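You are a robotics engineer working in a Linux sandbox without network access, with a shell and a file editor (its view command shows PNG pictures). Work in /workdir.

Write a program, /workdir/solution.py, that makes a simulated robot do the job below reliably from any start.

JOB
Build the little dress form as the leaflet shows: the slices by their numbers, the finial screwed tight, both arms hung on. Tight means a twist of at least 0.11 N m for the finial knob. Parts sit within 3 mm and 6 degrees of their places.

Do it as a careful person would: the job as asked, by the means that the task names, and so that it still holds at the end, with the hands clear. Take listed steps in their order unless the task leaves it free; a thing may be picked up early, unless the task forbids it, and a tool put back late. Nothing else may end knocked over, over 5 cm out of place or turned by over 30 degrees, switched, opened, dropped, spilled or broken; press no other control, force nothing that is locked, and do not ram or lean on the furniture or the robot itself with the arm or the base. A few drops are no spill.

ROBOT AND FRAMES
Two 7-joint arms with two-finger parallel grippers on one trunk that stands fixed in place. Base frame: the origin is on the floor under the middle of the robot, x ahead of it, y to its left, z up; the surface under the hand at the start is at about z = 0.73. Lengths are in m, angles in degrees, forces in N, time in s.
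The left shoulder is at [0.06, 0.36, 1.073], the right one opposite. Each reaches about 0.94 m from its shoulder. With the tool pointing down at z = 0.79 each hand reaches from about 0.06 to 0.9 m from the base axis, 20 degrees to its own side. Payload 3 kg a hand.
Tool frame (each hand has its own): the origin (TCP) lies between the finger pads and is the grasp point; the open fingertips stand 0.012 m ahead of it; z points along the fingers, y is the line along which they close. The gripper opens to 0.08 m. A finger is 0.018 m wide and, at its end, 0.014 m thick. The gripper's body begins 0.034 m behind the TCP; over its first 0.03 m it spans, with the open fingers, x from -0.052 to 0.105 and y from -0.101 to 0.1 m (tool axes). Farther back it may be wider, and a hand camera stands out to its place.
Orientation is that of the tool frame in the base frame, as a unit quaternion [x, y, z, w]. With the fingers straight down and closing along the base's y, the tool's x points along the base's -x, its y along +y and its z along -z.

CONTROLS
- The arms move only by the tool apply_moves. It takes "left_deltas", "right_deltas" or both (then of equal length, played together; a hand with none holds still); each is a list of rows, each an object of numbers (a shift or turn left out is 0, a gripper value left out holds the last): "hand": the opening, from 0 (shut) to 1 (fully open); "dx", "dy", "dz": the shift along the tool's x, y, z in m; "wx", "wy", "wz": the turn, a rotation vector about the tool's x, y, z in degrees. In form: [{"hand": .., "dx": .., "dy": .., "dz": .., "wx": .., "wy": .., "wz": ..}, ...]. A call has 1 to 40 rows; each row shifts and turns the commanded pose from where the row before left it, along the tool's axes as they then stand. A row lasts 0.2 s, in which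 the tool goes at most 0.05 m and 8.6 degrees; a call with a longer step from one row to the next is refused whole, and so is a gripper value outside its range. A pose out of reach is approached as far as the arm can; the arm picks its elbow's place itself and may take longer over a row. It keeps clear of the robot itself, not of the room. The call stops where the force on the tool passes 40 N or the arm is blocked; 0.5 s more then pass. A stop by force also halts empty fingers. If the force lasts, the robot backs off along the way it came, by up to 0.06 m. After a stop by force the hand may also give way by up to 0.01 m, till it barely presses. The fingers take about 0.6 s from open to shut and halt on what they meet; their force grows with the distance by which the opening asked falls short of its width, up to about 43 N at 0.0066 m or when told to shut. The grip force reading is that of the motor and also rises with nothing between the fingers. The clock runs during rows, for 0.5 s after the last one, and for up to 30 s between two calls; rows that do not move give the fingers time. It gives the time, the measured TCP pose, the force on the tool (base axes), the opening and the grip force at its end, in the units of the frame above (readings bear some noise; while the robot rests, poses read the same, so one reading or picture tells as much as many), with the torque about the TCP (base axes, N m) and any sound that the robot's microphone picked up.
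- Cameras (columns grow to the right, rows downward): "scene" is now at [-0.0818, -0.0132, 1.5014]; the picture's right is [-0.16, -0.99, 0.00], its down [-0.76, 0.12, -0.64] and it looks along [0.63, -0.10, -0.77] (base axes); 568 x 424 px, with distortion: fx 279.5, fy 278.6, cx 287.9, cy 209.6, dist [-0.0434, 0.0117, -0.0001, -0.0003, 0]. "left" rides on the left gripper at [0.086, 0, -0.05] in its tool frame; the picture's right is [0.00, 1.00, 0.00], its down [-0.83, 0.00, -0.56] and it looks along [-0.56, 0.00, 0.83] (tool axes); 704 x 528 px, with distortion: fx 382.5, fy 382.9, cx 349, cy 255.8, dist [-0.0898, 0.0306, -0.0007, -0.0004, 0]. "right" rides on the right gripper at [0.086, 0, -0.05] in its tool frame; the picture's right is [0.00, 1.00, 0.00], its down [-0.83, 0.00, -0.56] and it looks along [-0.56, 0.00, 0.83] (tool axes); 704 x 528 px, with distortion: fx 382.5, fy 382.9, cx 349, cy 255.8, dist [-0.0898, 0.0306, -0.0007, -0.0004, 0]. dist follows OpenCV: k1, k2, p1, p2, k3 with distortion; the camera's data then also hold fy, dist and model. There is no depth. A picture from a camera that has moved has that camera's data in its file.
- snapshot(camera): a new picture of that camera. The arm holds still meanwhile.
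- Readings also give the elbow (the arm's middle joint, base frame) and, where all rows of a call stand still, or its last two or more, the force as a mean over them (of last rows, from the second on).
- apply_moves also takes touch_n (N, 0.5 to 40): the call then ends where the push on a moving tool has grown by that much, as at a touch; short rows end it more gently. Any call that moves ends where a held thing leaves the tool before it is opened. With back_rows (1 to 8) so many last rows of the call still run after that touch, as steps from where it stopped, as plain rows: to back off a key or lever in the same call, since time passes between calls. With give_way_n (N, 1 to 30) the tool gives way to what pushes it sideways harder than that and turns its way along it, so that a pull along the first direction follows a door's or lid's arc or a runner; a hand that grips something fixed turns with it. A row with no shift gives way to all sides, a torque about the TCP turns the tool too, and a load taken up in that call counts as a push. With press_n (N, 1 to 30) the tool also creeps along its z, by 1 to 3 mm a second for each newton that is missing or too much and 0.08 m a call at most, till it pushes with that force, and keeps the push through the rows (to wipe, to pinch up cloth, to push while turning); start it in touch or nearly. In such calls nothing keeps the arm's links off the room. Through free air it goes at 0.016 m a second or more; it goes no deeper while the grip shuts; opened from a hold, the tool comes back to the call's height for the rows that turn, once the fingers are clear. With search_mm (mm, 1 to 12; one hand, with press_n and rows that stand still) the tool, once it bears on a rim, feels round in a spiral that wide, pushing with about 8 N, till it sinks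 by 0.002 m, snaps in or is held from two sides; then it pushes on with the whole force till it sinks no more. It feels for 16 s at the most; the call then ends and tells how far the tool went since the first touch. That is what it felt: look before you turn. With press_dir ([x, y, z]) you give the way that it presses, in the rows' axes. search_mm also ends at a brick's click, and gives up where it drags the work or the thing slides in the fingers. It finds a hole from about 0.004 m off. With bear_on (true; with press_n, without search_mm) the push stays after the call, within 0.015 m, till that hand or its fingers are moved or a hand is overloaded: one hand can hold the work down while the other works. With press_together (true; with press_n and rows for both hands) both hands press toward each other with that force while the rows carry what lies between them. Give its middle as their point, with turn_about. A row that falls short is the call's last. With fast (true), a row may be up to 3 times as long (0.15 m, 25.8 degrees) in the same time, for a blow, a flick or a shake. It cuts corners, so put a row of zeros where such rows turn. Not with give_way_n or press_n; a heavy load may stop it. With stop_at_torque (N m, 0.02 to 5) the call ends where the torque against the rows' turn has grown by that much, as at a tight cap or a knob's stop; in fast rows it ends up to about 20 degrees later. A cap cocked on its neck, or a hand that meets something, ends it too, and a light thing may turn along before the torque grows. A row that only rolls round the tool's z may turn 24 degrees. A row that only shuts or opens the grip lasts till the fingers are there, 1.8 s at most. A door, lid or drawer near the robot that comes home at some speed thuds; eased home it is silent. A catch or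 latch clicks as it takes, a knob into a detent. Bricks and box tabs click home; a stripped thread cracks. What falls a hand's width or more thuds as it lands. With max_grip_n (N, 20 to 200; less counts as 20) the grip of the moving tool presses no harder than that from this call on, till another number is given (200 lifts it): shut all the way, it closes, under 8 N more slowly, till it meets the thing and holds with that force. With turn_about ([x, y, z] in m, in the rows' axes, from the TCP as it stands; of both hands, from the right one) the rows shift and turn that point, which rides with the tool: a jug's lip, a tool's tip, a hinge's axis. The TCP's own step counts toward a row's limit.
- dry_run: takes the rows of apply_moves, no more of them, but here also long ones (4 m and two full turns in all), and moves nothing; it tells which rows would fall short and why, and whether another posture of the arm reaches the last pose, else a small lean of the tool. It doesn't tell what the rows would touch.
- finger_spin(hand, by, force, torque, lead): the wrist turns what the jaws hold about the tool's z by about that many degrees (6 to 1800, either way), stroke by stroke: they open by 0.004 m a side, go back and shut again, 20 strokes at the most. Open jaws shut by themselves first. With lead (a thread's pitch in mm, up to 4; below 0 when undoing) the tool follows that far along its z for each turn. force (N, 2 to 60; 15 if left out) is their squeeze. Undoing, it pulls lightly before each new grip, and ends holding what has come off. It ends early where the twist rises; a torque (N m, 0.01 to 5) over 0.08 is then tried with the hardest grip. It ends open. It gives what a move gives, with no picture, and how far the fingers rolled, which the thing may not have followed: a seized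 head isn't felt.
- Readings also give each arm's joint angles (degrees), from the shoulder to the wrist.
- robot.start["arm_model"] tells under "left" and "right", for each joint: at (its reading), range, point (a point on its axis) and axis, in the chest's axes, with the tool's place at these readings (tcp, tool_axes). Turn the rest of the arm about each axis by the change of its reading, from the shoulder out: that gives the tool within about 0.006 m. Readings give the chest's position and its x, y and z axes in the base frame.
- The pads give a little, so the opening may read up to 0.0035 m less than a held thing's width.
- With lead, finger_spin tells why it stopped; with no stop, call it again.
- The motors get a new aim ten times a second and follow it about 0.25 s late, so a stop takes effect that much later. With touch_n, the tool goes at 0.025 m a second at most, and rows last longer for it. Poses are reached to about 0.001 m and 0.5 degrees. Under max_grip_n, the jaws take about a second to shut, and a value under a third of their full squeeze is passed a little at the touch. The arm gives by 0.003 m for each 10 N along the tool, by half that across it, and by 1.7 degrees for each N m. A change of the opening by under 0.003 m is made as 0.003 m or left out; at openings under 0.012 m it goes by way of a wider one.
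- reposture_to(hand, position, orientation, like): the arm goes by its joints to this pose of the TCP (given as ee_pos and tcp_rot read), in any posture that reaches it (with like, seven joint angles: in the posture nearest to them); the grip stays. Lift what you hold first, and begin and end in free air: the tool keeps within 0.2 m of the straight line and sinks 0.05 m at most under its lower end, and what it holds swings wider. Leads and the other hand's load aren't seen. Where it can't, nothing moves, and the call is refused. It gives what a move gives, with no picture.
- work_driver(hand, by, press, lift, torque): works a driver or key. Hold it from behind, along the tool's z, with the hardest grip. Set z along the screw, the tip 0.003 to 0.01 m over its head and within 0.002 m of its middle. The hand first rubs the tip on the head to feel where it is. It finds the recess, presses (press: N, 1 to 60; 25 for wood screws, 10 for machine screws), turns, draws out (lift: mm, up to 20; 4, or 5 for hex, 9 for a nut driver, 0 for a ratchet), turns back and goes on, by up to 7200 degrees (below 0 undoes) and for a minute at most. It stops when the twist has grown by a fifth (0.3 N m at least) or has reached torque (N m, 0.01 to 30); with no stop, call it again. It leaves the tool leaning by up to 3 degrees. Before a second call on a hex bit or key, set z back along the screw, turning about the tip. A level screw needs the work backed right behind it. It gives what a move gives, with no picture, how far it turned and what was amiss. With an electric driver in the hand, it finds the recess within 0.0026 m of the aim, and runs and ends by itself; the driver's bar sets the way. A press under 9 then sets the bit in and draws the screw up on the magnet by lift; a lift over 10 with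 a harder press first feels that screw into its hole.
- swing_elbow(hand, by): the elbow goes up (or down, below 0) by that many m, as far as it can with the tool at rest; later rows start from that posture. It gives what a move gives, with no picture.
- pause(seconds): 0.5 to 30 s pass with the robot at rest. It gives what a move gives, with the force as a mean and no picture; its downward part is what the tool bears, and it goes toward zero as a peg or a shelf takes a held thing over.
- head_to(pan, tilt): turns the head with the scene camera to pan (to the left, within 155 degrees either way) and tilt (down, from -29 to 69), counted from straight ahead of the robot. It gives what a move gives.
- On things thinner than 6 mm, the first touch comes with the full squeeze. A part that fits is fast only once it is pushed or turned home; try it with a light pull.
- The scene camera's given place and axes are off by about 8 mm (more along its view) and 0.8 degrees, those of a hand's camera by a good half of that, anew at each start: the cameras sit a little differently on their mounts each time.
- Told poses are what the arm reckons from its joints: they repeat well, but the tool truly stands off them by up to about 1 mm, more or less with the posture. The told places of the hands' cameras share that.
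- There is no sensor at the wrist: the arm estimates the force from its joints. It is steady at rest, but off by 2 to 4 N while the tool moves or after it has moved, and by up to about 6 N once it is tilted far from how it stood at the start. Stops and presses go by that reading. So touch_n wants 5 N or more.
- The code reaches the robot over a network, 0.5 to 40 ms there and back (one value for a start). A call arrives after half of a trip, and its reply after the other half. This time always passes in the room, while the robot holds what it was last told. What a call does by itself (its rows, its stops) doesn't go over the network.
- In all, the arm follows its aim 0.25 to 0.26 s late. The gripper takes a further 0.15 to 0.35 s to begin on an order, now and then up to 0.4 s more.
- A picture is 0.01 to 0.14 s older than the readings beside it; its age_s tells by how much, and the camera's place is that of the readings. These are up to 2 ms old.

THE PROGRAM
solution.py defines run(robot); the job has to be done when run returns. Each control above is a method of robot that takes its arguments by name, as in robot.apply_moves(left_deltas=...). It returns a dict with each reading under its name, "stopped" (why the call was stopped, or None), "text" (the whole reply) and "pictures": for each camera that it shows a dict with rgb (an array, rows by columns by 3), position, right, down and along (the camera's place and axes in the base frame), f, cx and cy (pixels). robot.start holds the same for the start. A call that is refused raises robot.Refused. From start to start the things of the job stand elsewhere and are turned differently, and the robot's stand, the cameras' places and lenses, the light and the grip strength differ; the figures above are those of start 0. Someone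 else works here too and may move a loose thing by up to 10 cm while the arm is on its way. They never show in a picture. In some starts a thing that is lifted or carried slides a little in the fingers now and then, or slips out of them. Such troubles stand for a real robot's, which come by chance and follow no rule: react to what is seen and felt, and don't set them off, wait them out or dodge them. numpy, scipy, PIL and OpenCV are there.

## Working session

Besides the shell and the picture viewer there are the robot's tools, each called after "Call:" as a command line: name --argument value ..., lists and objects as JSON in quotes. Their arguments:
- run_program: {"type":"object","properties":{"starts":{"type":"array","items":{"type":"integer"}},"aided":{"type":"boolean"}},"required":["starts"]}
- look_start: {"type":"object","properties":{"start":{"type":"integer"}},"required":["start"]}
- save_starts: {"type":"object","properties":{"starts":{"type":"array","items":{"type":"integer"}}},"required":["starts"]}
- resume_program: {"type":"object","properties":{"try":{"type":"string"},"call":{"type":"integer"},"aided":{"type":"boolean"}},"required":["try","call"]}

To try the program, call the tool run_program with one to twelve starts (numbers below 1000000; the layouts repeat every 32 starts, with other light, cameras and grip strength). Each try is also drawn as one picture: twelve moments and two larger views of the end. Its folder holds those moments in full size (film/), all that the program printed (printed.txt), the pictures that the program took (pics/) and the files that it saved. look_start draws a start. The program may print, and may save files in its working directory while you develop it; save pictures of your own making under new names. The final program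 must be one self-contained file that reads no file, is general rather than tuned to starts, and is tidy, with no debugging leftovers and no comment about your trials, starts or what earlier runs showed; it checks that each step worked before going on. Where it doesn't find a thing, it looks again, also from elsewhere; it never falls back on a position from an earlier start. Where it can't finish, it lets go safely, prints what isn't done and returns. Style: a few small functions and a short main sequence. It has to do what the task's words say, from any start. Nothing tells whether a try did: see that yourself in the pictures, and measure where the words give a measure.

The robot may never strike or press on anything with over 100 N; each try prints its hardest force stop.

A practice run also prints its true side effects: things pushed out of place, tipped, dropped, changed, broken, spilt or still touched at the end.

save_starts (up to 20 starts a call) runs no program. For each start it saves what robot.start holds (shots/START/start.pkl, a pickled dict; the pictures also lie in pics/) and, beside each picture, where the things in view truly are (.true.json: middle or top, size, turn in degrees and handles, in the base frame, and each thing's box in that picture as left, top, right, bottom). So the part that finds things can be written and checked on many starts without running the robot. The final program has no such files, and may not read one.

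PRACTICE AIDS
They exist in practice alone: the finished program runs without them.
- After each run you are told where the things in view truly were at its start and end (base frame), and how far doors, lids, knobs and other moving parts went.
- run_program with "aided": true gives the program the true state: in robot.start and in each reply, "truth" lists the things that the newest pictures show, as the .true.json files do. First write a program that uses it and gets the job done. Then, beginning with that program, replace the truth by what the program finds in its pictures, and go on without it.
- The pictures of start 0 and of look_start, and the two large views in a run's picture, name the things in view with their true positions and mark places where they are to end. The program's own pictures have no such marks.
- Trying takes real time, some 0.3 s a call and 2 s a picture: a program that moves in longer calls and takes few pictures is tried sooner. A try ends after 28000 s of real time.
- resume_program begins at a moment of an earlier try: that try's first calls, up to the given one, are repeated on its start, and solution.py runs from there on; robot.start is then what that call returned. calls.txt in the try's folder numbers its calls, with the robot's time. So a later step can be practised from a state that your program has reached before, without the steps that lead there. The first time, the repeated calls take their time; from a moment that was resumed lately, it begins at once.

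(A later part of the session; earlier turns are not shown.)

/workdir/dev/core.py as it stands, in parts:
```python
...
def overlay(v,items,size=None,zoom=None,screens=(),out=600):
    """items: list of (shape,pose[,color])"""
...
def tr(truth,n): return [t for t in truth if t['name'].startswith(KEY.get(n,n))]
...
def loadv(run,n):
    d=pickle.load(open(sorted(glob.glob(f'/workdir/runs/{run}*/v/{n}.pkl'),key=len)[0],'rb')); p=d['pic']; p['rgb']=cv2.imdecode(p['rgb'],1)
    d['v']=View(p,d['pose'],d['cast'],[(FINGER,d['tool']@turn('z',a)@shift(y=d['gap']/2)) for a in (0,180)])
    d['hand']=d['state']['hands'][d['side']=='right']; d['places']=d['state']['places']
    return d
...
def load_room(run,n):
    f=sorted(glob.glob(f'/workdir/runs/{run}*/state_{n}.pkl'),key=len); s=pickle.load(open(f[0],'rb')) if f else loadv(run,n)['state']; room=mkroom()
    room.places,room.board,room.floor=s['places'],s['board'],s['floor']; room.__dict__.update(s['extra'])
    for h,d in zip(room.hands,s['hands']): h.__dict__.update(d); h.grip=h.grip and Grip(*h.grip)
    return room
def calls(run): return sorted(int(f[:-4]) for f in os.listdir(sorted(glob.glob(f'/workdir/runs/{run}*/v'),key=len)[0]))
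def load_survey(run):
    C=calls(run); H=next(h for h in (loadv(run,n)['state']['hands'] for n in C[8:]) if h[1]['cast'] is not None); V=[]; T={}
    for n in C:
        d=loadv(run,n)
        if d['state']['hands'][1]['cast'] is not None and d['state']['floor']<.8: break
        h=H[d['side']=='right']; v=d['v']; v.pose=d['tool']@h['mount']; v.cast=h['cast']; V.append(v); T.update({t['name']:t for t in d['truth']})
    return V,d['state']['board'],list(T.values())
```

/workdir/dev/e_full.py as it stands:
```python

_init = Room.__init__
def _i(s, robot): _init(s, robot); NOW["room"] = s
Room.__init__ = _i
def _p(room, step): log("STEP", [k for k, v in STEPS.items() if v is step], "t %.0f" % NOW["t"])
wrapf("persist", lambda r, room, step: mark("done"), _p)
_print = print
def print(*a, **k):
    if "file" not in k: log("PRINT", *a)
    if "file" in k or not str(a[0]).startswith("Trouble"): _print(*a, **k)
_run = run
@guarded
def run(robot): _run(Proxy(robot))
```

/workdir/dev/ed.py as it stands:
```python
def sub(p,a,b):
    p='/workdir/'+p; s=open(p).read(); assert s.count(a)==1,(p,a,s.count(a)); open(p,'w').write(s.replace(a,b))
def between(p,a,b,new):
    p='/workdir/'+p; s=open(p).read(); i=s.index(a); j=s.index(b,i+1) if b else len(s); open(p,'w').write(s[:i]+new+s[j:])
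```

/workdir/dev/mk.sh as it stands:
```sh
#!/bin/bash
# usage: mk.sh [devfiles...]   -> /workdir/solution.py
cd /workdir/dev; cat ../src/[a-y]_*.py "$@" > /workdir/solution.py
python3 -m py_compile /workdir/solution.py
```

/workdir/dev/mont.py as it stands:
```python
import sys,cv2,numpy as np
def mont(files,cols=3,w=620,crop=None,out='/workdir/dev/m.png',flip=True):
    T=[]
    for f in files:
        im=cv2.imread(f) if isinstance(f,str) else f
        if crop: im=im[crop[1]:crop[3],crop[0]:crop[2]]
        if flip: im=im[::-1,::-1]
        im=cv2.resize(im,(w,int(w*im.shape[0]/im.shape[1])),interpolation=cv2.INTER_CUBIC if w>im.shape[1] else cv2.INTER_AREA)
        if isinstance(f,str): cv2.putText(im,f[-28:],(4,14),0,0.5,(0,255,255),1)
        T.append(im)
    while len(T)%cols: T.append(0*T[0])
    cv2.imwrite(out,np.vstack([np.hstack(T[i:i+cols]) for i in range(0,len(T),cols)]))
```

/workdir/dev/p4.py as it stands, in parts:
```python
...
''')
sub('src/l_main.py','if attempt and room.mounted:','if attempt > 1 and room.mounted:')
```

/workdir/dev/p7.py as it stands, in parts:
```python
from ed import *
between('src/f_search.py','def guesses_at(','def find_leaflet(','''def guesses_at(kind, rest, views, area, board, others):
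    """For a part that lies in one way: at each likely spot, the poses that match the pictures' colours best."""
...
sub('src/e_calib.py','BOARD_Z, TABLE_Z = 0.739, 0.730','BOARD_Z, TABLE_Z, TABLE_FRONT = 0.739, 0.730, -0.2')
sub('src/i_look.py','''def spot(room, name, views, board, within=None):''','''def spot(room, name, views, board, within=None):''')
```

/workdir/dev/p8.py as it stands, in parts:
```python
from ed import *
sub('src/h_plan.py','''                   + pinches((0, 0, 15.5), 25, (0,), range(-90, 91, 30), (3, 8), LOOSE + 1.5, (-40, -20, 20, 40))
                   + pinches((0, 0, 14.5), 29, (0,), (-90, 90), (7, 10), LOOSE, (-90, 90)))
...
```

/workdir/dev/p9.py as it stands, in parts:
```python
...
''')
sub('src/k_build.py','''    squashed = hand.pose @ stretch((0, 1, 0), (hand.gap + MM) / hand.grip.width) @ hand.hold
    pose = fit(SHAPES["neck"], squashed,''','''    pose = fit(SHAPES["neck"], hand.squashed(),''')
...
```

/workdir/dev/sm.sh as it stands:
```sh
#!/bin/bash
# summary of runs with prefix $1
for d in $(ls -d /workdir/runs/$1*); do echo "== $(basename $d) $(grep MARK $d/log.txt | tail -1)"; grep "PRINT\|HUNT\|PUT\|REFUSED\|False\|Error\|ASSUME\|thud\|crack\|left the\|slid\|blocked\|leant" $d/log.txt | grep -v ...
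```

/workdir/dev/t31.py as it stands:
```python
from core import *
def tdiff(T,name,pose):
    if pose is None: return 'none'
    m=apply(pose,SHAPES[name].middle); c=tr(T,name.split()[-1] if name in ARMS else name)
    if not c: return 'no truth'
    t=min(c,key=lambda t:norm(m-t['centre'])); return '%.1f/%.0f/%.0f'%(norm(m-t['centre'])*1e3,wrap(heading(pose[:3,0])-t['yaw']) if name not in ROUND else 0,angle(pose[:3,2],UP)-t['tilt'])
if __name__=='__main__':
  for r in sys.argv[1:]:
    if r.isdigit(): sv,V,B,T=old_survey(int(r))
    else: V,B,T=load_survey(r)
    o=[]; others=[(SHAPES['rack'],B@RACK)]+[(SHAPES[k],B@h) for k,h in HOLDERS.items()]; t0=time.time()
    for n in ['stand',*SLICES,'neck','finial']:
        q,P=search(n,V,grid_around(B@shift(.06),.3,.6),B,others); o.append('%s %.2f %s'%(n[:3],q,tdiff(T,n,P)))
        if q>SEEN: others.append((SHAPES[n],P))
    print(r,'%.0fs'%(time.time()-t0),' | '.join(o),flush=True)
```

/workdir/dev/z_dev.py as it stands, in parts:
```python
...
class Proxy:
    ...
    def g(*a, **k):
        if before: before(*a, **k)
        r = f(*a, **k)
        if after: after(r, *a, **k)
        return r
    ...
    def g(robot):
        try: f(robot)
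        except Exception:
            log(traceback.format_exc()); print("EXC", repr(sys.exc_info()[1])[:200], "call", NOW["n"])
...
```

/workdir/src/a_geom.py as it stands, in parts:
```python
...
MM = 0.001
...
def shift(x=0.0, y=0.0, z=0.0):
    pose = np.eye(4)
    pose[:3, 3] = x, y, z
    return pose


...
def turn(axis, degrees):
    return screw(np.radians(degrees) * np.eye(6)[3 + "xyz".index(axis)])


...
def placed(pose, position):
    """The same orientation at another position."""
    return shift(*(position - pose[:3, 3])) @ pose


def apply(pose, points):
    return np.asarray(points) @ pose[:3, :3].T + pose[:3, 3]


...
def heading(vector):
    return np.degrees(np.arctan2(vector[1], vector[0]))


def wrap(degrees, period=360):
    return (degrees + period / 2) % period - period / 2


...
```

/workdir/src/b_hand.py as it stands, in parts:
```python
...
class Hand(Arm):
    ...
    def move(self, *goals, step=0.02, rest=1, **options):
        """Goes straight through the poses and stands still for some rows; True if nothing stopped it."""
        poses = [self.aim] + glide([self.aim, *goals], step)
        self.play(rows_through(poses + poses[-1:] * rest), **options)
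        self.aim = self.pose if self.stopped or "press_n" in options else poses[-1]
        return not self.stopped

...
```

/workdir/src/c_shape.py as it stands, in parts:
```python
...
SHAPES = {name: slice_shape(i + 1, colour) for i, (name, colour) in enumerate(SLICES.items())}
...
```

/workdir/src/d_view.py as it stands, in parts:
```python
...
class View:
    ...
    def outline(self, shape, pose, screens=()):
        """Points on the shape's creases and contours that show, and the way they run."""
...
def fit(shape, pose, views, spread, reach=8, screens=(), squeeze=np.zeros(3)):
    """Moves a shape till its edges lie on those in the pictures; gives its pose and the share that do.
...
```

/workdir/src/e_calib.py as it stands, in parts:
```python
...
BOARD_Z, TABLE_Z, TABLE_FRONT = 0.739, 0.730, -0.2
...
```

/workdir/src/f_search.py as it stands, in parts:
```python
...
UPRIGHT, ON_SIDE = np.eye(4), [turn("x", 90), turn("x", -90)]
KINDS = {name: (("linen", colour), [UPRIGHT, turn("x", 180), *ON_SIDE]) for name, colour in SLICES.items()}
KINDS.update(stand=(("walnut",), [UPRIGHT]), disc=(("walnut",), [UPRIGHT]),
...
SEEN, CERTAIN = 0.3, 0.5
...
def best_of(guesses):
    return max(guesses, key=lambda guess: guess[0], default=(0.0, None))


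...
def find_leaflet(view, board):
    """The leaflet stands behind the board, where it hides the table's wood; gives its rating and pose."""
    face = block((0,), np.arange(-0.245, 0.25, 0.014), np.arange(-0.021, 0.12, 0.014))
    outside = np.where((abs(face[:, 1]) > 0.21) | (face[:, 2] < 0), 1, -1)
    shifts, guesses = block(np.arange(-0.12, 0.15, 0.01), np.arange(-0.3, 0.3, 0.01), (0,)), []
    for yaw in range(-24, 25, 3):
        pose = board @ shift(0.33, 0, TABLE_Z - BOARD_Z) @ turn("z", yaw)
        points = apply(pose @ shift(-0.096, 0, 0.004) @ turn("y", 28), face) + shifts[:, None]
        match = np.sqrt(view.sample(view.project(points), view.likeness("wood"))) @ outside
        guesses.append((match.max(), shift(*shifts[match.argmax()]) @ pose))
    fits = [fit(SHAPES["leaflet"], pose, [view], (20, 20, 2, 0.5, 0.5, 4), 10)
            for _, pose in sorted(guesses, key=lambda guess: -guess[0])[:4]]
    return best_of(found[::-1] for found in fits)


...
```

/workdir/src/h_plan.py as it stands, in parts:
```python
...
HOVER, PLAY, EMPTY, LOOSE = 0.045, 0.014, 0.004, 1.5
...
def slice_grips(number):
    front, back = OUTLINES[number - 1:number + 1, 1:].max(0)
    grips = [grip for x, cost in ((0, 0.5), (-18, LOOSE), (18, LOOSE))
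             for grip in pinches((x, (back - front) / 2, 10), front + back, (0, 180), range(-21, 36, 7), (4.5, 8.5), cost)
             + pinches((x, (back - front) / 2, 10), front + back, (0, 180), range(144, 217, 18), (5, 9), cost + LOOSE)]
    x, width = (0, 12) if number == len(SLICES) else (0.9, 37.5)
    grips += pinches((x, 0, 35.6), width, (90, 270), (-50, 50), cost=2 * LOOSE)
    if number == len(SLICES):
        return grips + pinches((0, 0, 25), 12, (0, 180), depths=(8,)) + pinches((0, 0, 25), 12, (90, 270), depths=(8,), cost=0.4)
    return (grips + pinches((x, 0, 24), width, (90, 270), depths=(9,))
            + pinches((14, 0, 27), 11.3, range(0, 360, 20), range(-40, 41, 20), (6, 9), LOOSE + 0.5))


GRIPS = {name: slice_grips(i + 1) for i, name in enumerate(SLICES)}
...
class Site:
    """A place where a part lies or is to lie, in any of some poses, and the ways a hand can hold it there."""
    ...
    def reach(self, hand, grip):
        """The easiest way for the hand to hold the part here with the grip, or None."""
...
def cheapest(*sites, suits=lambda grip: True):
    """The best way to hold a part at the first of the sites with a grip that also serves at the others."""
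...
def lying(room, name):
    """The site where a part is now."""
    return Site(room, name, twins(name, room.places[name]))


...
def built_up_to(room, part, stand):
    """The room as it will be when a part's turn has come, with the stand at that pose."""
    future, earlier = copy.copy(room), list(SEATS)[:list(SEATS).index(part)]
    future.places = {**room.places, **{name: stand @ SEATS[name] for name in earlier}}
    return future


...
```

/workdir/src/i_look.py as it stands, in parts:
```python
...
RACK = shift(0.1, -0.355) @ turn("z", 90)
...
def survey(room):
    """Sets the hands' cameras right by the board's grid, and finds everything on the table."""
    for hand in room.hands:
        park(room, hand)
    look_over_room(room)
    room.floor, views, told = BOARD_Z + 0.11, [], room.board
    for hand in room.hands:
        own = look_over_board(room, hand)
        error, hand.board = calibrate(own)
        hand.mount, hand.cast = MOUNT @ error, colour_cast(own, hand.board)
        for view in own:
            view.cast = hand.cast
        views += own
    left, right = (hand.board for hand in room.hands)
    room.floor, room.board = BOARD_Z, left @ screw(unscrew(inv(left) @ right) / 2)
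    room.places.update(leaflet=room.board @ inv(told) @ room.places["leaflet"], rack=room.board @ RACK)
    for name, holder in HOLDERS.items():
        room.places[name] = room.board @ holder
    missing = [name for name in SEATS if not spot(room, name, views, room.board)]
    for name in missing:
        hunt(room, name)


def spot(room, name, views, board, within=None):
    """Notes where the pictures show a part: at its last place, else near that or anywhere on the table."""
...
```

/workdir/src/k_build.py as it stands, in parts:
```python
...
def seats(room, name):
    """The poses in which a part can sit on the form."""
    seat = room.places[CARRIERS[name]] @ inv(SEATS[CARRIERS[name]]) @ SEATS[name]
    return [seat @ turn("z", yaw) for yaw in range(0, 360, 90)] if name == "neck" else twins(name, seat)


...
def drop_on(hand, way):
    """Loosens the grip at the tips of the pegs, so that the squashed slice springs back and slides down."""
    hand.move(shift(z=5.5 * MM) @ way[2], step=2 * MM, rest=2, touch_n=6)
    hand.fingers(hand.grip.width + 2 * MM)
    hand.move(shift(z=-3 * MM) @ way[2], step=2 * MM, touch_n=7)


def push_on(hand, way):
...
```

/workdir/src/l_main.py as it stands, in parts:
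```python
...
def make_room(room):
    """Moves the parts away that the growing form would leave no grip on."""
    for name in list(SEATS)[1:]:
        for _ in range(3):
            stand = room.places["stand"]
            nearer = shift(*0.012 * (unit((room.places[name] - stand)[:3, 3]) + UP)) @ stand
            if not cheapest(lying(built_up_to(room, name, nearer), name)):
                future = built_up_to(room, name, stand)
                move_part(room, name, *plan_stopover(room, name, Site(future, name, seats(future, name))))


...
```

```bash
cd /workdir/dev; cat > t44.py <<'E'
from core import *
S=SHAPES['leaflet']
ims=[]
for run in ['030_start1','030_start16','030_start4','036_start0','036_start25','036_start8','036_start9']:
    V,B,T=load_survey(run); C=calls(run); pl=loadv(run,C[13] if len(C)>13 else C[-1])['places']; t=tr(T,'leaflet')[0]
    def e(p): return ((apply(p,S.middle)-t['centre'])*1e3).round(1),round(wrap(heading(p[:3,0])-t['yaw'],90),1)
    p0=pl['leaflet']; others=[(SHAPES[k],v) for k,v in pl.items() if k!='leaflet']
    p1=placed(turn('z',heading(p0[:3,0])),np.r_[p0[:2,3],TABLE_Z]); out=[]
    for dx in (0,-.015,.015,-.03,.03):
        p,r=fit(S,p1@shift(dx),V,(15,15,.3,.1,.1,3),20,others); out.append((r,p))
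    print(run,e(p0),[(round(r,2),e(p)[0][0]) for r,p in out],e(best_of(out)[1]))
    if run=='036_start8':
        for v in V: 
            if len(v.outline(S,p0)[0])>20: ims.append(overlay(v,[(S,p0,(0,0,255)),(S,best_of(out)[1])],size=720,out=500))
mont(ims,3,1500)
E
python3 t44.py
```

```text
030_start1 (array([-2.6,  1.8, -0.4]), np.float64(0.6)) [(np.float32(0.77), np.float64(1.1)), (np.float32(0.77), np.float64(1.1)), (np.float32(0.77), np.float64(1.1)), (np.float32(0.24), np.float64(-15.3)), (np.float32(0.77), np.float64(1.1))] (array([ 1.1,  0.1, -0.3]), np.float64(0.4))
030_start16 (array([-4. ,  0.4, -2.7]), np.float64(-0.1)) [(np.float32(0.75), np.float64(1.8)), (np.float32(0.75), np.float64(1.8)), (np.float32(0.75), np.float64(1.8)), (np.float32(0.14), np.float64(-24.8)), (np.float32(0.75), np.float64(1.8))] (array([ 1.8,  1.3, -0.2]), np.float64(-0.1))
030_start4 (array([-3.9,  9.4, -6.8]), np.float64(0.6)) [(np.float32(0.73), np.float64(1.4)), (np.float32(0.73), np.float64(1.4)), (np.float32(0.73), np.float64(1.4)), (np.float32(0.15), np.float64(-31.9)), (np.float32(0.72), np.float64(1.4))] (array([ 1.4,  0.2, -0.6]), np.float64(0.2))
036_start0 (array([-0.7, -0.4, -0.9]), np.float64(0.2)) [(np.float32(0.62), np.float64(1.0)), (np.float32(0.62), np.float64(1.0)), (np.float32(0.62), np.float64(1.0)), (np.float32(0.15), np.float64(-24.7)), (np.float32(0.62), np.float64(1.0))] (array([ 1. , -0.1, -0.6]), np.float64(0.7))
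036_start25 (array([-0.3, -0.5, -1.7]), np.float64(-0.6)) [(np.float32(0.75), np.float64(0.8)), (np.float32(0.75), np.float64(0.8)), (np.float32(0.75), np.float64(0.9)), (np.float32(0.31), np.float64(-8.4)), (np.float32(0.75), np.float64(0.9))] (array([ 0.8, -0.3, -0.6]), np.float64(-0.3))
036_start8 (array([-26.5,   2. ,  -4.7]), np.float64(1.5)) [(np.float32(0.53), np.float64(-30.6)), (np.float32(0.53), np.float64(-30.6)), (np.float32(0.75), np.float64(2.3)), (np.float32(0.41), np.float64(-44.0)), (np.float32(0.75), np.float64(2.3))] (array([ 2.3, -0. , -0.4]), np.float64(0.4))Traceback (most recent call last):
  File "/workdir/dev/t44.py", line 5, in <module>
    V,B,T=load_survey(run); C=calls(run); pl=loadv(run,C[13] if len(C)>13 else C[-1])['places']; t=tr(T,'leaflet')[0]
                                                                                                   ~~~~~~~~~~~~~~~^^^
IndexError: list index out of range
```

```bash
cd /workdir/dev; cat > p10.py <<'E'
from ed import *
sub('src/f_search.py','''    fits = [fit(SHAPES["leaflet"], pose, [view], (20, 20, 2, 0.5, 0.5, 4), 10)
            for _, pose in sorted(guesses, key=lambda guess: -guess[0])[:4]]
    return best_of(found[::-1] for found in fits)
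''','''    return best_of(fit(SHAPES["leaflet"], pose, [view], (20, 20, 2, 0.5, 0.5, 4), 10)[::-1]
                   for _, pose in sorted(guesses, key=lambda guess: -guess[0])[:4])


def refit_leaflet(pose, views):
    """The leaflet's pose as closer views show it, if they do."""
    pose = shift(*pose[:2, 3], TABLE_Z) @ turn("z", heading(pose[:3, 0]))
    fits = [fit(SHAPES["leaflet"], pose @ shift(x), views, (15, 15, 0.3, 0.1, 0.1, 3), 20)[::-1] for x in (-0.025, 0, 0.025)]
    return best_of([(CERTAIN, pose), *fits])[1]
''')
sub('src/i_look.py','''    room.places.update(leaflet=room.board @ inv(told) @ room.places["leaflet"], rack=room.board @ RACK)
''','''    room.places.update(leaflet=refit_leaflet(room.board @ inv(told) @ room.places["leaflet"], views), rack=room.board @ RACK)
''')
sub('src/k_build.py','''    hand.move(shift(z=-3 * MM) @ way[2], step=2 * MM, touch_n=7)
''','''    hand.move(shift(z=-3 * MM) @ way[2], step=2 * MM, touch_n=7)
    hand.move(shift(z=3 * MM) @ hand.aim)
''')
sub('src/l_main.py','''            if not cheapest(lying(built_up_to(room, name, nearer), name)):
''','''            if not cheapest(lying(built_up_to(room, name, nearer), name)) and cheapest(lying(room, name)):
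''')
E
python3 p10.py; cat > t44.py <<'E'
from core import *
S=SHAPES['leaflet']
for run in ['030_start1','030_start16','030_start4','036_start0','036_start25','036_start8','036_start9']:
    V,B,T=load_survey(run); C=calls(run); pl=loadv(run,C[13] if len(C)>13 else C[-1])['places']; t=[x for n in C[:30] for x in tr(loadv(run,n)['truth'],'leaflet')][0]
    def e(p): return ((apply(p,S.middle)-t['centre'])*1e3).round(1),round(wrap(heading(p[:3,0])-t['yaw'],90),1)
    t0=time.time(); print(run,e(pl['leaflet']),e(refit_leaflet(pl['leaflet'],V)),time.time()-t0)
E
python3 t44.py; cat t36.py; ./L.sh 036_start0 130 200 | grep -v judge | head -70
```

```text
030_start1 (array([-2.6,  1.8, -0.4]), np.float64(0.6)) (array([ 1.1,  0.1, -0.3]), np.float64(0.4)) 0.3547537326812744
030_start16 (array([-4. ,  0.4, -2.7]), np.float64(-0.1)) (array([ 1.8,  1.3, -0.2]), np.float64(-0.1)) 0.3576631546020508
030_start4 (array([-3.9,  9.4, -6.8]), np.float64(0.6)) (array([ 1.4,  0.2, -0.6]), np.float64(0.2)) 0.4128587245941162
036_start0 (array([-0.7, -0.4, -0.9]), np.float64(0.2)) (array([ 1. , -0.1, -0.6]), np.float64(0.7)) 0.37505602836608887
036_start25 (array([-0.3, -0.5, -1.7]), np.float64(-0.6)) (array([ 0.9, -0.3, -0.7]), np.float64(-0.3)) 0.36704397201538086
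036_start8 (array([-26.5,   2. ,  -4.7]), np.float64(1.5)) (array([ 2.4, -0. , -0.4]), np.float64(0.4)) 0.3533926010131836
036_start9 (array([-2.6, -3.1, -2.6]), np.float64(0.7)) (array([ 2.4, -0.4, -0.6]), np.float64(0.1)) 0.3683769702911377
from t31 import *
run,name=sys.argv[1:3]
for ns in sys.argv[3:]:
    D=[loadv(run,int(n)) for n in ns.split(',')]; R=load_room(run,int(ns.split(',')[0])); t0=time.time()
    T=[t for d in D for t in d['truth']]; ok=spot(R,name,[d['v'] for d in D],D[0]['hand']['board'],.2); P=R.places[name]
    print(ns,ok,'%.2f'%judge(name,P,[d['v'] for d in D],(1,1,1,1,1,1),5,R.things(name))[0],tdiff(T,name,P),'%.0fs'%(time.time()-t0))
    if ok:
        r=plan_fetch(lying(R,name),Site(R,name,seats(R,name))); print(r and (r[0].hand.side,r[0].grip.width,r[0].grip.cost,r[0].cost,len(r[1])))
mont([overlay(d['v'],[(SHAPES[name],P)],out=400) for d in D],len(D),400)
[133] PRINT Trouble: no grip is found for the hip
[135] HUNT hip
[142] refit hip 0.38 s 1.000 [-0.06 0.03 0.08 0.03 0.34 -0.1 ] T [-0.6 0.5 -1.3] yaw 179.8 tilt 167.6/161
[142] search hip 0.38 T [-0.6 0.5 -1.3] yaw 179.8 tilt 167.6/161
[142] TAKE hip left w57 tilt 0 cost 5.49
[146] PRINT Trouble: no grip is found for the hip
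[157] HUNT hip
[165] search hip 0.06 T [-21.5 -16.9 -0.4] yaw -42.7 tilt 169.5/161
[165] TAKE hip right w57 tilt -1 cost 5.50
[171] refit hip 0.53 s 1.000 [-2.62 1.5 -1.25 5.25 14.78 -2.06] T [ 0.4 -0. 0.3] yaw -0.5 tilt 161.2/161
[171] search hip 0.53 T [ 0.4 -0. 0.3] yaw -0.5 tilt 161.2/161
[171] PRINT Trouble: no grip is found for the hip
[180] HUNT hip
[188] PRINT Trouble: no grip is found for the hip
[198] HUNT hip
```

```bash
cd /workdir/dev; cat > t45.py <<'E'
from core import *
room=load_room('036_start0',171); name='hip'
d=loadv('036_start0',171)
spot(room,name,[d['v']],d['hand']['board'],.06)
for h in room.hands: h.joints=h.rest
P=room.places[name]; print(apply(inv(room.board),P[:3,3]),P[:3,:3],room.places['stand'][:3,3],P[:3,3])
start=lying(room,name); goal=Site(room,name,seats(room,name))
for hand in room.hands:
    print(hand.side,'start',[(round(g.width*1e3),round(g.cost,1),g.pose[:3,2].round(1).tolist(),round(g.pose[0,3]*1e3)) for g in GRIPS[name] if start.reach(hand,g)])
    print(hand.side,'goal',[(round(g.width*1e3),round(g.cost,1),g.pose[:3,2].round(1).tolist()) for g in GRIPS[name] if g.exact and goal.reach(hand,g)])
cv2.imwrite('m.png',overlay(d['v'],[(SHAPES[name],P)],size=600))
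E
python3 t45.py
```

```text
[-0.14  0.36  0.03] [[ 0.49  0.83 -0.27]
 [ 0.87 -0.46  0.18]
 [ 0.02 -0.32 -0.95]] [ 0.6  -0.09  0.74] [0.44 0.25 0.77]
left start []
left goal [(57, 0.8, [0.4, 0.0, -0.9]), (57, 1.1, [0.4, 0.0, -0.9]), (57, 0.7, [0.2, 0.0, -1.0]), (57, 0.9, [0.2, 0.0, -1.0]), (57, 0.6, [0.1, 0.0, -1.0]), (57, 0.8, [0.1, 0.0, -1.0]), (57, 0.5, [0.0, 0.0, -1.0]), (57, 0.7, [0.0, 0.0, -1.0]), (57, 0.6, [-0.1, 0.0, -1.0]), (57, 0.8, [-0.1, 0.0, -1.0]), (57, 0.7, [-0.2, 0.0, -1.0]), (57, 0.9, [-0.2, 0.0, -1.0]), (57, 0.8, [-0.4, 0.0, -0.9]), (57, 1.1, [-0.4, 0.0, -0.9]), (57, 1.0, [-0.5, 0.0, -0.9]), (57, 1.2, [-0.5, 0.0, -0.9]), (57, 1.1, [-0.6, 0.0, -0.8]), (57, 1.3, [-0.6, 0.0, -0.8]), (57, 0.8, [-0.4, 0.0, -0.9]), (57, 1.1, [-0.4, 0.0, -0.9]), (57, 0.7, [-0.2, 0.0, -1.0]), (57, 0.9, [-0.2, 0.0, -1.0]), (57, 0.6, [-0.1, 0.0, -1.0]), (57, 0.8, [-0.1, 0.0, -1.0]), (57, 0.5, [-0.0, 0.0, -1.0]), (57, 0.7, [-0.0, 0.0, -1.0]), (57, 0.6, [0.1, -0.0, -1.0]), (57, 0.8, [0.1, -0.0, -1.0]), (57, 0.7, [0.2, -0.0, -1.0]), (57, 0.9, [0.2, -0.0, -1.0]), (57, 0.8, [0.4, -0.0, -0.9]), (57, 1.1, [0.4, -0.0, -0.9]), (57, 1.0, [0.5, -0.0, -0.9]), (57, 1.2, [0.5, -0.0, -0.9]), (57, 1.1, [0.6, -0.0, -0.8]), (57, 1.3, [0.6, -0.0, -0.8]), (38, 0.0, [0.0, 0.0, -1.0]), (38, 0.0, [-0.0, -0.0, -1.0])]
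right start []
right goal [(57, 0.8, [0.4, 0.0, -0.9]), (57, 1.1, [0.4, 0.0, -0.9]), (57, 0.7, [0.2, 0.0, -1.0]), (57, 0.9, [0.2, 0.0, -1.0]), (57, 0.6, [0.1, 0.0, -1.0]), (57, 0.8, [0.1, 0.0, -1.0]), (57, 0.5, [0.0, 0.0, -1.0]), (57, 0.7, [0.0, 0.0, -1.0]), (57, 0.6, [-0.1, 0.0, -1.0]), (57, 0.8, [-0.1, 0.0, -1.0]), (57, 0.7, [-0.2, 0.0, -1.0]), (57, 0.9, [-0.2, 0.0, -1.0]), (57, 0.8, [-0.4, 0.0, -0.9]), (57, 1.1, [-0.4, 0.0, -0.9]), (57, 1.0, [-0.5, 0.0, -0.9]), (57, 1.2, [-0.5, 0.0, -0.9]), (57, 1.1, [-0.6, 0.0, -0.8]), (57, 1.3, [-0.6, 0.0, -0.8]), (57, 0.8, [-0.4, 0.0, -0.9]), (57, 1.1, [-0.4, 0.0, -0.9]), (57, 0.7, [-0.2, 0.0, -1.0]), (57, 0.9, [-0.2, 0.0, -1.0]), (57, 0.6, [-0.1, 0.0, -1.0]), (57, 0.8, [-0.1, 0.0, -1.0]), (57, 0.5, [-0.0, 0.0, -1.0]), (57, 0.7, [-0.0, 0.0, -1.0]), (57, 0.6, [0.1, -0.0, -1.0]), (57, 0.8, [0.1, -0.0, -1.0]), (57, 0.7, [0.2, -0.0, -1.0]), (57, 0.9, [0.2, -0.0, -1.0]), (57, 0.8, [0.4, -0.0, -0.9]), (57, 1.1, [0.4, -0.0, -0.9]), (57, 1.0, [0.5, -0.0, -0.9]), (57, 1.2, [0.5, -0.0, -0.9]), (57, 1.1, [0.6, -0.0, -0.8]), (57, 1.3, [0.6, -0.0, -0.8]), (38, 0.0, [0.0, 0.0, -1.0]), (38, 0.0, [-0.0, -0.0, -1.0])]
```

View /workdir/dev/m.png

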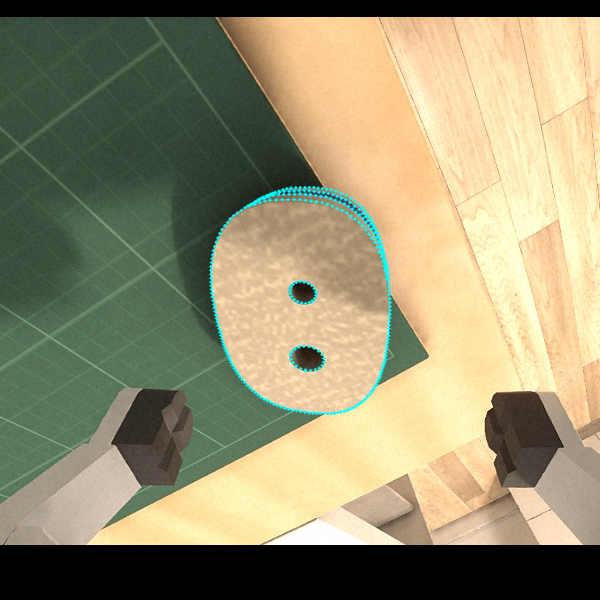

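```bash
cd /workdir/dev; cat > p11.py <<'E'
from ed import *
sub('src/f_search.py','''[UPRIGHT, turn("x", 180), *ON_SIDE])''','''[UPRIGHT, turn("x", 161), turn("x", -161), *ON_SIDE])''')
sub('src/h_plan.py','''range(144, 217, 18), (5, 9), cost + LOOSE)]''','''range(144, 217, 18), (5, 9, 12), cost + LOOSE)]''')
E
python3 p11.py; python3 t45.py | grep start; python3 t36.py 036_start0 hip 171 138,141 ; python3 -c "
from core import *
print([n for n in calls('036_start0') if n>115 and n<200])"; cat t41.py
```

```text
left start [(57, 5.3, [-0.0, 0.0, 1.0], 0), (57, 5.3, [0.0, -0.0, 1.0], 0), (57, 6.3, [-0.0, 0.0, 1.0], -18), (57, 6.3, [0.0, -0.0, 1.0], -18), (57, 6.3, [-0.0, 0.0, 1.0], 18), (57, 6.3, [0.0, -0.0, 1.0], 18)]
right start [(57, 5.3, [-0.0, 0.0, 1.0], 0), (57, 5.3, [0.0, -0.0, 1.0], 0), (57, 6.3, [-0.0, 0.0, 1.0], -18), (57, 6.3, [0.0, -0.0, 1.0], -18), (57, 6.3, [-0.0, 0.0, 1.0], 18), (57, 6.3, [0.0, -0.0, 1.0], 18)]
171 True 0.50 0.6/-0/1 19s
('left', np.float64(0.057), 5.35, np.float64(0.3616351023320503), 2)
[126, 129, 133, 139, 142, 146, 154, 157, 162, 165, 171, 177, 180, 185, 188, 195, 198]
from core import *
R=load_room('034',46)
for name in ('hem','waist','shoulder'):
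  for rest in [turn('x',162)]+ON_SIDE:
    o=[]
    for yaw in range(0,360,60):
        R.places[name]=settled(SHAPES[name],shift(.5,-.02,.74)@turn('z',yaw)@rest,R.board); t0=time.time(); F=built_up_to(R,name,R.places['stand']); G=Site(F,name,seats(F,name))
        p=plan_fetch(lying(F,name),G)
        try: o.append('H' if p else 'S' if plan_stopover(F,name,G) else '')
        except Trouble: o.append('-')
        o[-1]+='%.0f'%(time.time()-t0)
    R.places[name]=shift(5); print(name,rest[2,:3].round(1),o,flush=True)Traceback (most recent call last):
  File "/workdir/dev/t36.py", line 4, in <module>
    D=[loadv(run,int(n)) for n in ns.split(',')]; R=load_room(run,int(ns.split(',')[0])); t0=time.time()
       ~~~~~^^^^^^^^^^^^
  File "/workdir/dev/core.py", line 39, in loadv
    d=pickle.load(open(sorted(glob.glob(f'/workdir/runs/{run}*/v/{n}.pkl'),key=len)[0],'rb')); p=d['pic']; p['rgb']=cv2.imdecode(p['rgb'],1)
                       ~~~~~~~~~~~~~~~~~~~~~~~~~~~~~~~~~~~~~~~~~~~~~~~~~~~~~~~~~~~~^^^
IndexError: list index out of range
```

```bash
cd /workdir/dev; python3 t36.py 036_start0 hip 139,142 162,165 126,129; ./mk.sh z_dev.py e_full.py e7.py
```

```text
139,142 True 0.37 1.5/180/6 14s
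('left', np.float64(0.057), 5.2, np.float64(0.2887301206496992), 2)
162,165 True 0.38 1.8/180/6 15s
('right', np.float64(0.057), 5.2, np.float64(0.3048126633447631), 2)
126,129 True 0.53 5.1/-1/15 2s
('right', np.float64(0.057), 4.7, np.float64(0.3631909346779778), 2)
```

Call:
run_program --starts '[0,25,2,3,6,10]' --aided true

```text
start 0: the program ran to its end; ended at 509 s after 331 calls; force stops 0; side effects: none; picture: runs/037_start0/film.png
truly, at the start (base frame, m): dress form stand middle [0.596, -0.096, 0.78], turned 40.0 degrees; hem slice middle [0.623, -0.276, 0.753], turned -39.0 degrees; hip slice middle [0.463, 0.282, 0.753], turned 21.0 degrees; belly slice middle [0.55, -0.446, 0.753], turned 95.0 degrees; waist slice middle [0.712, 0.051, 0.753], turned 111.0 degrees; midriff slice middle [0.505, -0.322, 0.753], turned -78.0 degrees; rib slice middle [0.697, 0.18, 0.753], turned 104.0 degrees; bust slice middle [0.554, 0.1, 0.753], turned 158.0 degrees; shoulder slice middle [0.434, -0.504, 0.754], turned 157.0 degrees; form neck middle [0.442, -0.236, 0.759], turned 100.0 degrees; neck disc middle [0.46, -0.11, 0.749], turned -90.0 degrees; form arm middle [0.675, -0.515, 0.797], turned -90.0 degrees; form arm middle [0.675, -0.415, 0.797], turned 90.0 degrees; finial knob middle [0.382, -0.011, 0.741], turned -176.0 degrees; dress form leaflet middle [0.895, -0.084, 0.863], turned -88.0 degrees; green work board middle [0.575, -0.11, 0.782], turned -90.0 degrees
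truly, at the end (base frame, m): dress form stand middle [0.596, -0.096, 0.78], turned 40.0 degrees; hem slice middle [0.595, -0.095, 0.828], turned 41.0 degrees; hip slice middle [0.595, -0.095, 0.848], turned 40.0 degrees; belly slice middle [0.595, -0.096, 0.868], turned 40.0 degrees; waist slice middle [0.596, -0.097, 0.888], turned 40.0 degrees; midriff slice middle [0.505, -0.322, 0.753], turned -78.0 degrees; rib slice middle [0.697, 0.18, 0.753], turned 104.0 degrees; bust slice middle [0.554, 0.1, 0.753], turned 158.0 degrees; shoulder slice middle [0.434, -0.504, 0.754], turned 157.0 degrees; form neck middle [0.442, -0.236, 0.759], turned 100.0 degrees; neck disc middle [0.46, -0.11, 0.749], turned -90.0 degrees; form arm middle [0.675, -0.514, 0.797], turned -90.0 degrees; form arm middle [0.675, -0.415, 0.797], turned 90.0 degrees; finial knob middle [0.382, -0.011, 0.741], turned -176.0 degrees

start 25: the program ran to its end; ended at 884 s after 504 calls; force stops 0; side effects: none; picture: runs/037_start25/film.png
truly, at the start (base frame, m): dress form stand middle [0.576, -0.047, 0.78], turned 173.0 degrees; hem slice middle [0.754, -0.074, 0.753], turned 169.0 degrees; hip slice middle [0.477, 0.401, 0.753], turned -79.0 degrees; belly slice middle [0.652, -0.322, 0.753], turned 20.0 degrees; waist slice middle [0.793, 0.366, 0.751], turned -124.0 degrees; midriff slice middle [0.534, -0.174, 0.753], turned -97.0 degrees; rib slice middle [0.701, 0.463, 0.753], turned 176.0 degrees; bust slice middle [0.607, 0.248, 0.753], turned -141.0 degrees; shoulder slice middle [0.499, -0.26, 0.754], turned 9.0 degrees; form neck middle [0.551, 0.414, 0.759], turned 39.0 degrees; neck disc middle [0.512, 0.055, 0.749], turned -89.0 degrees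; form arm middle [0.737, -0.345, 0.797], turned -89.0 degrees; form arm middle [0.734, -0.245, 0.797], turned 91.0 degrees; finial knob middle [0.82, 0.166, 0.741], turned -25.0 degrees; green work board middle [0.627, 0.057, 0.782], turned -89.0 degrees
truly, at the end (base frame, m): dress form stand middle [0.576, -0.047, 0.78], turned 173.0 degrees; hem slice middle [0.575, -0.048, 0.828], turned 172.0 degrees; hip slice middle [0.575, -0.048, 0.848], turned 170.0 degrees; belly slice middle [0.575, -0.048, 0.868], turned 169.0 degrees; waist slice middle [0.575, -0.046, 0.888], turned 171.0 degrees; midriff slice middle [0.575, -0.044, 0.908], turned 172.0 degrees; rib slice middle [0.575, -0.043, 0.927], turned 173.0 degrees; bust slice middle [0.575, -0.042, 0.947], turned 174.0 degrees; shoulder slice middle [0.575, -0.046, 0.968], turned 172.0 degrees; form neck middle [0.575, -0.046, 0.993], turned -9.0 degrees; neck disc middle [0.575, -0.046, 1.002], turned -99.0 degrees; form arm middle [0.624, -0.052, 0.936], turned -8.0 degrees; form arm middle [0.526, -0.04, 0.936], turned 172.0 degrees; finial knob middle [0.575, -0.046, 1.019], turned -36.0 degrees
The dress form is built.

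start 2: the program ran to its end; ended at 1232 s after 692 calls; force stops 0; side effects: df arm0 is still touched; picture: runs/037_start2/film.png
truly, at the start (base frame, m): dress form stand middle [0.714, 0.043, 0.78], turned -63.0 degrees; hem slice middle [0.737, -0.112, 0.753], turned 154.0 degrees; hip slice middle [0.462, 0.389, 0.753], turned 113.0 degrees; belly slice middle [0.641, -0.241, 0.753], turned -177.0 degrees; waist slice middle [0.748, 0.244, 0.753], turned -68.0 degrees; midriff slice middle [0.561, -0.122, 0.753], turned -71.0 degrees; rib slice middle [0.731, 0.436, 0.753], turned 115.0 degrees; bust slice middle [0.63, 0.254, 0.753], turned -161.0 degrees; shoulder slice middle [0.53, -0.253, 0.754], turned -104.0 degrees; form neck middle [0.632, 0.374, 0.759], turned 173.0 degrees; neck disc middle [0.51, 0.09, 0.749], turned -90.0 degrees; form arm middle [0.725, -0.315, 0.797], turned -90.0 degrees; form arm middle [0.725, -0.215, 0.797], turned 90.0 degrees; finial knob middle [0.464, 0.046, 0.75], turned -108.0 degrees; green work board middle [0.625, 0.09, 0.782], turned -90.0 degrees
truly, at the end (base frame, m): dress form stand middle [0.664, 0.031, 0.78], turned -63.0 degrees; hem slice middle [0.666, 0.031, 0.828], turned -62.0 degrees; hip slice middle [0.665, 0.031, 0.848], turned -63.0 degrees; belly slice middle [0.665, 0.031, 0.868], turned -62.0 degrees; waist slice middle [0.663, 0.029, 0.888], turned -61.0 degrees; midriff slice middle [0.662, 0.028, 0.908], turned -59.0 degrees; rib slice middle [0.661, 0.028, 0.927], turned -58.0 degrees; bust slice middle [0.661, 0.027, 0.947], turned -58.0 degrees; shoulder slice middle [0.665, 0.029, 0.968], turned -57.0 degrees; form neck middle [0.666, 0.03, 0.993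], turned 123.0 degrees; neck disc middle [0.666, 0.03, 1.002], turned -103.0 degrees; form arm middle [0.631, 0.101, 0.983], turned 115.0 degrees; form arm middle [0.692, -0.012, 0.936], turned -57.0 degrees; finial knob middle [0.666, 0.03, 1.019], turned -144.0 degrees; green work board middle [0.625, 0.09, 0.782], turned -90.0 degrees; dress form leaflet middle [0.94, 0.167, 0.863], turned -85.0 degrees
Not done: mounting the second arm, straightening the form

start 3: the program ran to its end; ended at 1018 s after 570 calls; force stops 0; side effects: none; picture: runs/037_start3/film.png
truly, at the start (base frame, m): dress form stand middle [0.621, 0.068, 0.78], turned 9.0 degrees; hem slice middle [0.619, -0.158, 0.753], turned 26.0 degrees; hip slice middle [0.486, 0.434, 0.753], turned -121.0 degrees; belly slice middle [0.561, -0.303, 0.753], turned 34.0 degrees; waist slice middle [0.675, 0.289, 0.753], turned 176.0 degrees; midriff slice middle [0.454, -0.197, 0.753], turned 79.0 degrees; rib slice middle [0.677, 0.42, 0.753], turned -103.0 degrees; bust slice middle [0.572, 0.251, 0.753], turned -151.0 degrees; shoulder slice middle [0.414, -0.33, 0.754], turned 68.0 degrees; form neck middle [0.422, 0.091, 0.759], turned 112.0 degrees; neck disc middle [0.46, 0.04, 0.749], turned -90.0 degrees; form arm middle [0.675, -0.365, 0.797], turned -90.0 degrees; form arm middle [0.675, -0.265, 0.797], turned 90.0 degrees; finial knob middle [0.579, -0.085, 0.75], turned 134.0 degrees; green work board middle [0.575, 0.04, 0.782], turned -90.0 degrees; dress form leaflet middle [0.877, -0.07, 0.863], turned -91.0 degrees
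truly, at the end (base frame, m): dress form stand middle [0.595, 0.051, 0.78], turned -16.0 degrees; hem slice middle [0.596, 0.053, 0.828], turned -15.0 degrees; hip slice middle [0.595, 0.053, 0.848], turned -17.0 degrees; belly slice middle [0.595, 0.052, 0.868], turned -18.0 degrees; waist slice middle [0.595, 0.05, 0.888], turned -17.0 degrees; midriff slice middle [0.594, 0.049, 0.908], turned -15.0 degrees; rib slice middle [0.594, 0.048, 0.927], turned -14.0 degrees; bust slice middle [0.595, 0.048, 0.947], turned -13.0 degrees; shoulder slice middle [0.596, 0.051, 0.968], turned -14.0 degrees; form neck middle [0.596, 0.052, 0.993], turned 75.0 degrees; neck disc middle [0.597, 0.052, 1.002], turned -89.0 degrees; form arm middle [0.547, 0.064, 0.936], turned 166.0 degrees; form arm middle [0.644, 0.04, 0.936], turned -14.0 degrees; finial knob middle [0.596, 0.052, 1.019], turned -137.0 degrees
The dress form is built.

start 6: the program ran to its end; ended at 1594 s after 803 calls; force stops 0; side effects: none; picture: runs/037_start6/film.png
truly, at the start (base frame, m): dress form stand middle [0.593, 0.116, 0.78], turned -95.0 degrees; hem slice middle [0.626, -0.034, 0.753], turned -65.0 degrees; hip slice middle [0.488, 0.511, 0.753], turned 96.0 degrees; belly slice middle [0.543, -0.224, 0.753], turned 99.0 degrees; waist slice middle [0.709, 0.295, 0.753], turned 13.0 degrees; midriff slice middle [0.437, -0.169, 0.753], turned -177.0 degrees; rib slice middle [0.744, 0.464, 0.753], turned -85.0 degrees; bust slice middle [0.601, 0.34, 0.753], turned 102.0 degrees; shoulder slice middle [0.447, -0.286, 0.754], turned -118.0 degrees; form neck middle [0.581, 0.433, 0.759], turned 53.0 degrees; neck disc middle [0.456, 0.103, 0.749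], turned -91.0 degrees; form arm middle [0.661, -0.307, 0.797], turned -91.0 degrees; form arm middle [0.663, -0.207, 0.797], turned 89.0 degrees; finial knob middle [0.707, 0.163, 0.75], turned 102.0 degrees; green work board middle [0.571, 0.1, 0.782], turned -91.0 degrees
truly, at the end (base frame, m): dress form stand middle [0.479, -0.027, 0.78], turned -95.0 degrees; hem slice middle [0.48, -0.027, 0.828], turned -94.0 degrees; hip slice middle [0.48, -0.027, 0.848], turned -96.0 degrees; belly slice middle [0.48, -0.027, 0.868], turned -97.0 degrees; waist slice middle [0.478, -0.026, 0.888], turned -96.0 degrees; midriff slice middle [0.477, -0.026, 0.907], turned -95.0 degrees; rib slice middle [0.476, -0.025, 0.927], turned -95.0 degrees; bust slice middle [0.476, -0.025, 0.947], turned -95.0 degrees; shoulder slice middle [0.48, -0.025, 0.968], turned -96.0 degrees; form neck middle [0.481, -0.025, 0.993], turned -6.0 degrees; neck disc middle [0.481, -0.025, 1.002], turned -110.0 degrees; form arm middle [0.661, -0.306, 0.797], turned -91.0 degrees; form arm middle [0.475, -0.07, 0.945], turned -96.0 degrees; finial knob middle [0.481, -0.025, 1.019], turned 111.0 degrees
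Not done: mounting the first arm, mounting the second arm, straightening the form

start 10: the program ran to its end; ended at 1045 s after 567 calls; force stops 0; side effects: none; picture: runs/037_start10/film.png
truly, at the start (base frame, m): dress form stand middle [0.727, 0.057, 0.78], turned 101.0 degrees; hem slice middle [0.684, -0.105, 0.753], turned -169.0 degrees; hip slice middle [0.543, 0.371, 0.753], turned -78.0 degrees; belly slice middle [0.621, -0.272, 0.753], turned -77.0 degrees; waist slice middle [0.703, 0.209, 0.753], turned -31.0 degrees; midriff slice middle [0.488, -0.16, 0.753], turned 40.0 degrees; rib slice middle [0.746, 0.418, 0.753], turned 159.0 degrees; bust slice middle [0.591, 0.214, 0.753], turned 123.0 degrees; shoulder slice middle [0.494, -0.253, 0.754], turned -14.0 degrees; form neck middle [0.613, 0.456, 0.759], turned -51.0 degrees; neck disc middle [0.513, 0.086, 0.749], turned -89.0 degrees; form arm middle [0.736, -0.315, 0.797], turned -89.0 degrees; form arm middle [0.733, -0.215, 0.797], turned 91.0 degrees; finial knob middle [0.501, 0.159, 0.75], turned 52.0 degrees; green work board middle [0.628, 0.088, 0.782], turned -89.0 degrees
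truly, at the end (base frame, m): dress form stand middle [0.659, 0.039, 0.78], turned 100.0 degrees; hem slice middle [0.657, 0.039, 0.828], turned 100.0 degrees; hip slice middle [0.657, 0.039, 0.848], turned 99.0 degrees; belly slice middle [0.658, 0.04, 0.868], turned 98.0 degrees; waist slice middle [0.66, 0.04, 0.888], turned 99.0 degrees; midriff slice middle [0.662, 0.041, 0.908], turned 99.0 degrees; rib slice middle [0.663, 0.041, 0.927], turned 100.0 degrees; bust slice middle [0.663, 0.042, 0.947], turned 101.0 degrees; shoulder slice middle [0.659, 0.041, 0.968], turned 100.0 degrees; form neck middle [0.659, 0.041, 0.993], turned -80.0 degrees; neck disc middle [0.659, 0.04, 1.002], turned -95.0 degrees; form arm middle [0.667, -0.008, 0.936], turned -81.0 degrees; form arm middle [0.651, 0.089, 0.936], turned 100.0 degrees; finial knob middle [0.659, 0.041, 1.019], turned 147.0 degrees
The dress form is built.
```

```bash
cd /workdir/dev; ./sm.sh 037 150
```

```text
== 037_start0 [331] MARK done real 624
[61]    apply_moves heard: thud
[63] HUNT hem
[118]    apply_moves heard: thud
[120] HUNT hip
[204]    apply_moves heard: thud
[206] HUNT belly
[263]    apply_moves heard: thud
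[265] HUNT waist
0.2 -0.3 0.1 -0.2 
== 037_start10 [567] MARK done real 1669
[56] PUT [0.66 0.04 0.74] left w55 tilt -0 cost 0.01
[81] PUT [ 0.6  -0.15  0.74] right w11 tilt -0 cost 2.00
[130] PRINT Trouble: the fingers met something
[132] HUNT hip
[567] PRINT The dress form is built.
-0.2  -0.3 -0.2 2.3 0.2 -0.1 -0.2 -4.7 -0.2 -1.9  -1.7 
== 037_start2 [505] MARK done real 1431
[54] PUT [0.66 0.03 0.74] left w55 tilt -0 cost 0.00
[209] PRINT Trouble: the fingers met something
[211] HUNT midriff
[535] SEATED second arm False
[535] PRINT Trouble: the second arm did not go into its place
[537] HUNT second arm
[571]    apply_moves heard: thud
[580] SEATED second arm False
[580] PRINT Trouble: the second arm did not go into its place
[589] HUNT second arm
[594] PRINT Trouble: no grip is found for the second arm
[604] HUNT second arm
[623] PUT [0.52 0.18 0.75] left w19 tilt -20 cost 3.95
[676] PRINT Trouble: the shoulder is not seen on the form
[678] PRINT Trouble: there is no place to put the second arm down
[680] PRINT Trouble: there is no place to put the second arm down
[682] PRINT Trouble: there is no place to put the second arm down
[684] PRINT Trouble: there is no place to put the second arm down
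[686] PRINT Trouble: there is no place to put the second arm down
[688] PRINT Trouble: there is no place to put the second arm down
[690] PRINT Trouble: there is no place to put the second arm down
[692] PRINT Trouble: there is no place to put the second arm down
[692] PRINT Not done: mounting the second arm, straightening the form
0.4 -0.5 -0.4 0.1 -0.2 0.2 -0.5 0.1  0.2 -0.3 3.2 9.6 6.4 
== 037_start25 [504] MARK done real 1407
[363] PUT [0.56 0.16 0.75] left w27 tilt 19 cost 5.45
[504] PRINT The dress form is built.
-0.3 -0.6 0.2 -0.3 -0.5 -0.2 -0.2 -0.1 -0.6 -0.3 0.5 5.7 3.2 
== 037_start3 [570] MARK done real 1595
[60] PUT [0.6  0.05 0.74] left w55 tilt 0 cost 0.00
[83]    reposture_to stopped (left hand): the held thing left the tool; the commanded pose is now the measured one
[83] ASSUME FAIL from [ 41.6  57.9   1.7  66.3  -1.4  55.5 -20.8] want [ 41.6  42.9   1.7  66.3  -1.4  55.5 -20.8] got [ 41.   43.3   2.6  66.6  -2.2 
[83] PRINT Trouble: the left arm did not get to its posture
[85] HUNT hem
[97] HUNT hem
[116] PUT [ 0.56 -0.17  0.74] right w57 tilt 21 cost 2.52
[570] PRINT The dress form is built.
-0.1 -0.8 -0.1 -0.2 0.1 0.2 0.4 -0.3 -1.7 -0.1 -1.4 2.5 -1.6 
== 037_start6 [803] MARK done real 2197
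[59] PUT [ 0.48 -0.03  0.74] left w55 tilt -0 cost 0.01
[404] PUT [0.55 0.16 0.75] left w29 tilt 0 cost 3.68
[508] SEATED first arm False
[508] PRINT Trouble: the first arm did not go into its place
[510] HUNT first arm
[559] PRINT Trouble: no grip is found for the first arm
[569] HUNT first arm
[619] PRINT Trouble: no grip is found for the first arm
[629] HUNT first arm
[679] PRINT Trouble: no grip is found for the first arm
[689] HUNT first arm
[739] PRINT Trouble: no grip is found for the first arm
[749] HUNT first arm
[799] PRINT Trouble: no grip is found for the first arm
[803] PRINT Not done: mounting the first arm, mounting the second arm, straightening the form
-0.1 -0.2 1.1  -0.4 -0.4 -0.3 -0.5 -2.1 -0.8 0.4 8.1 
```

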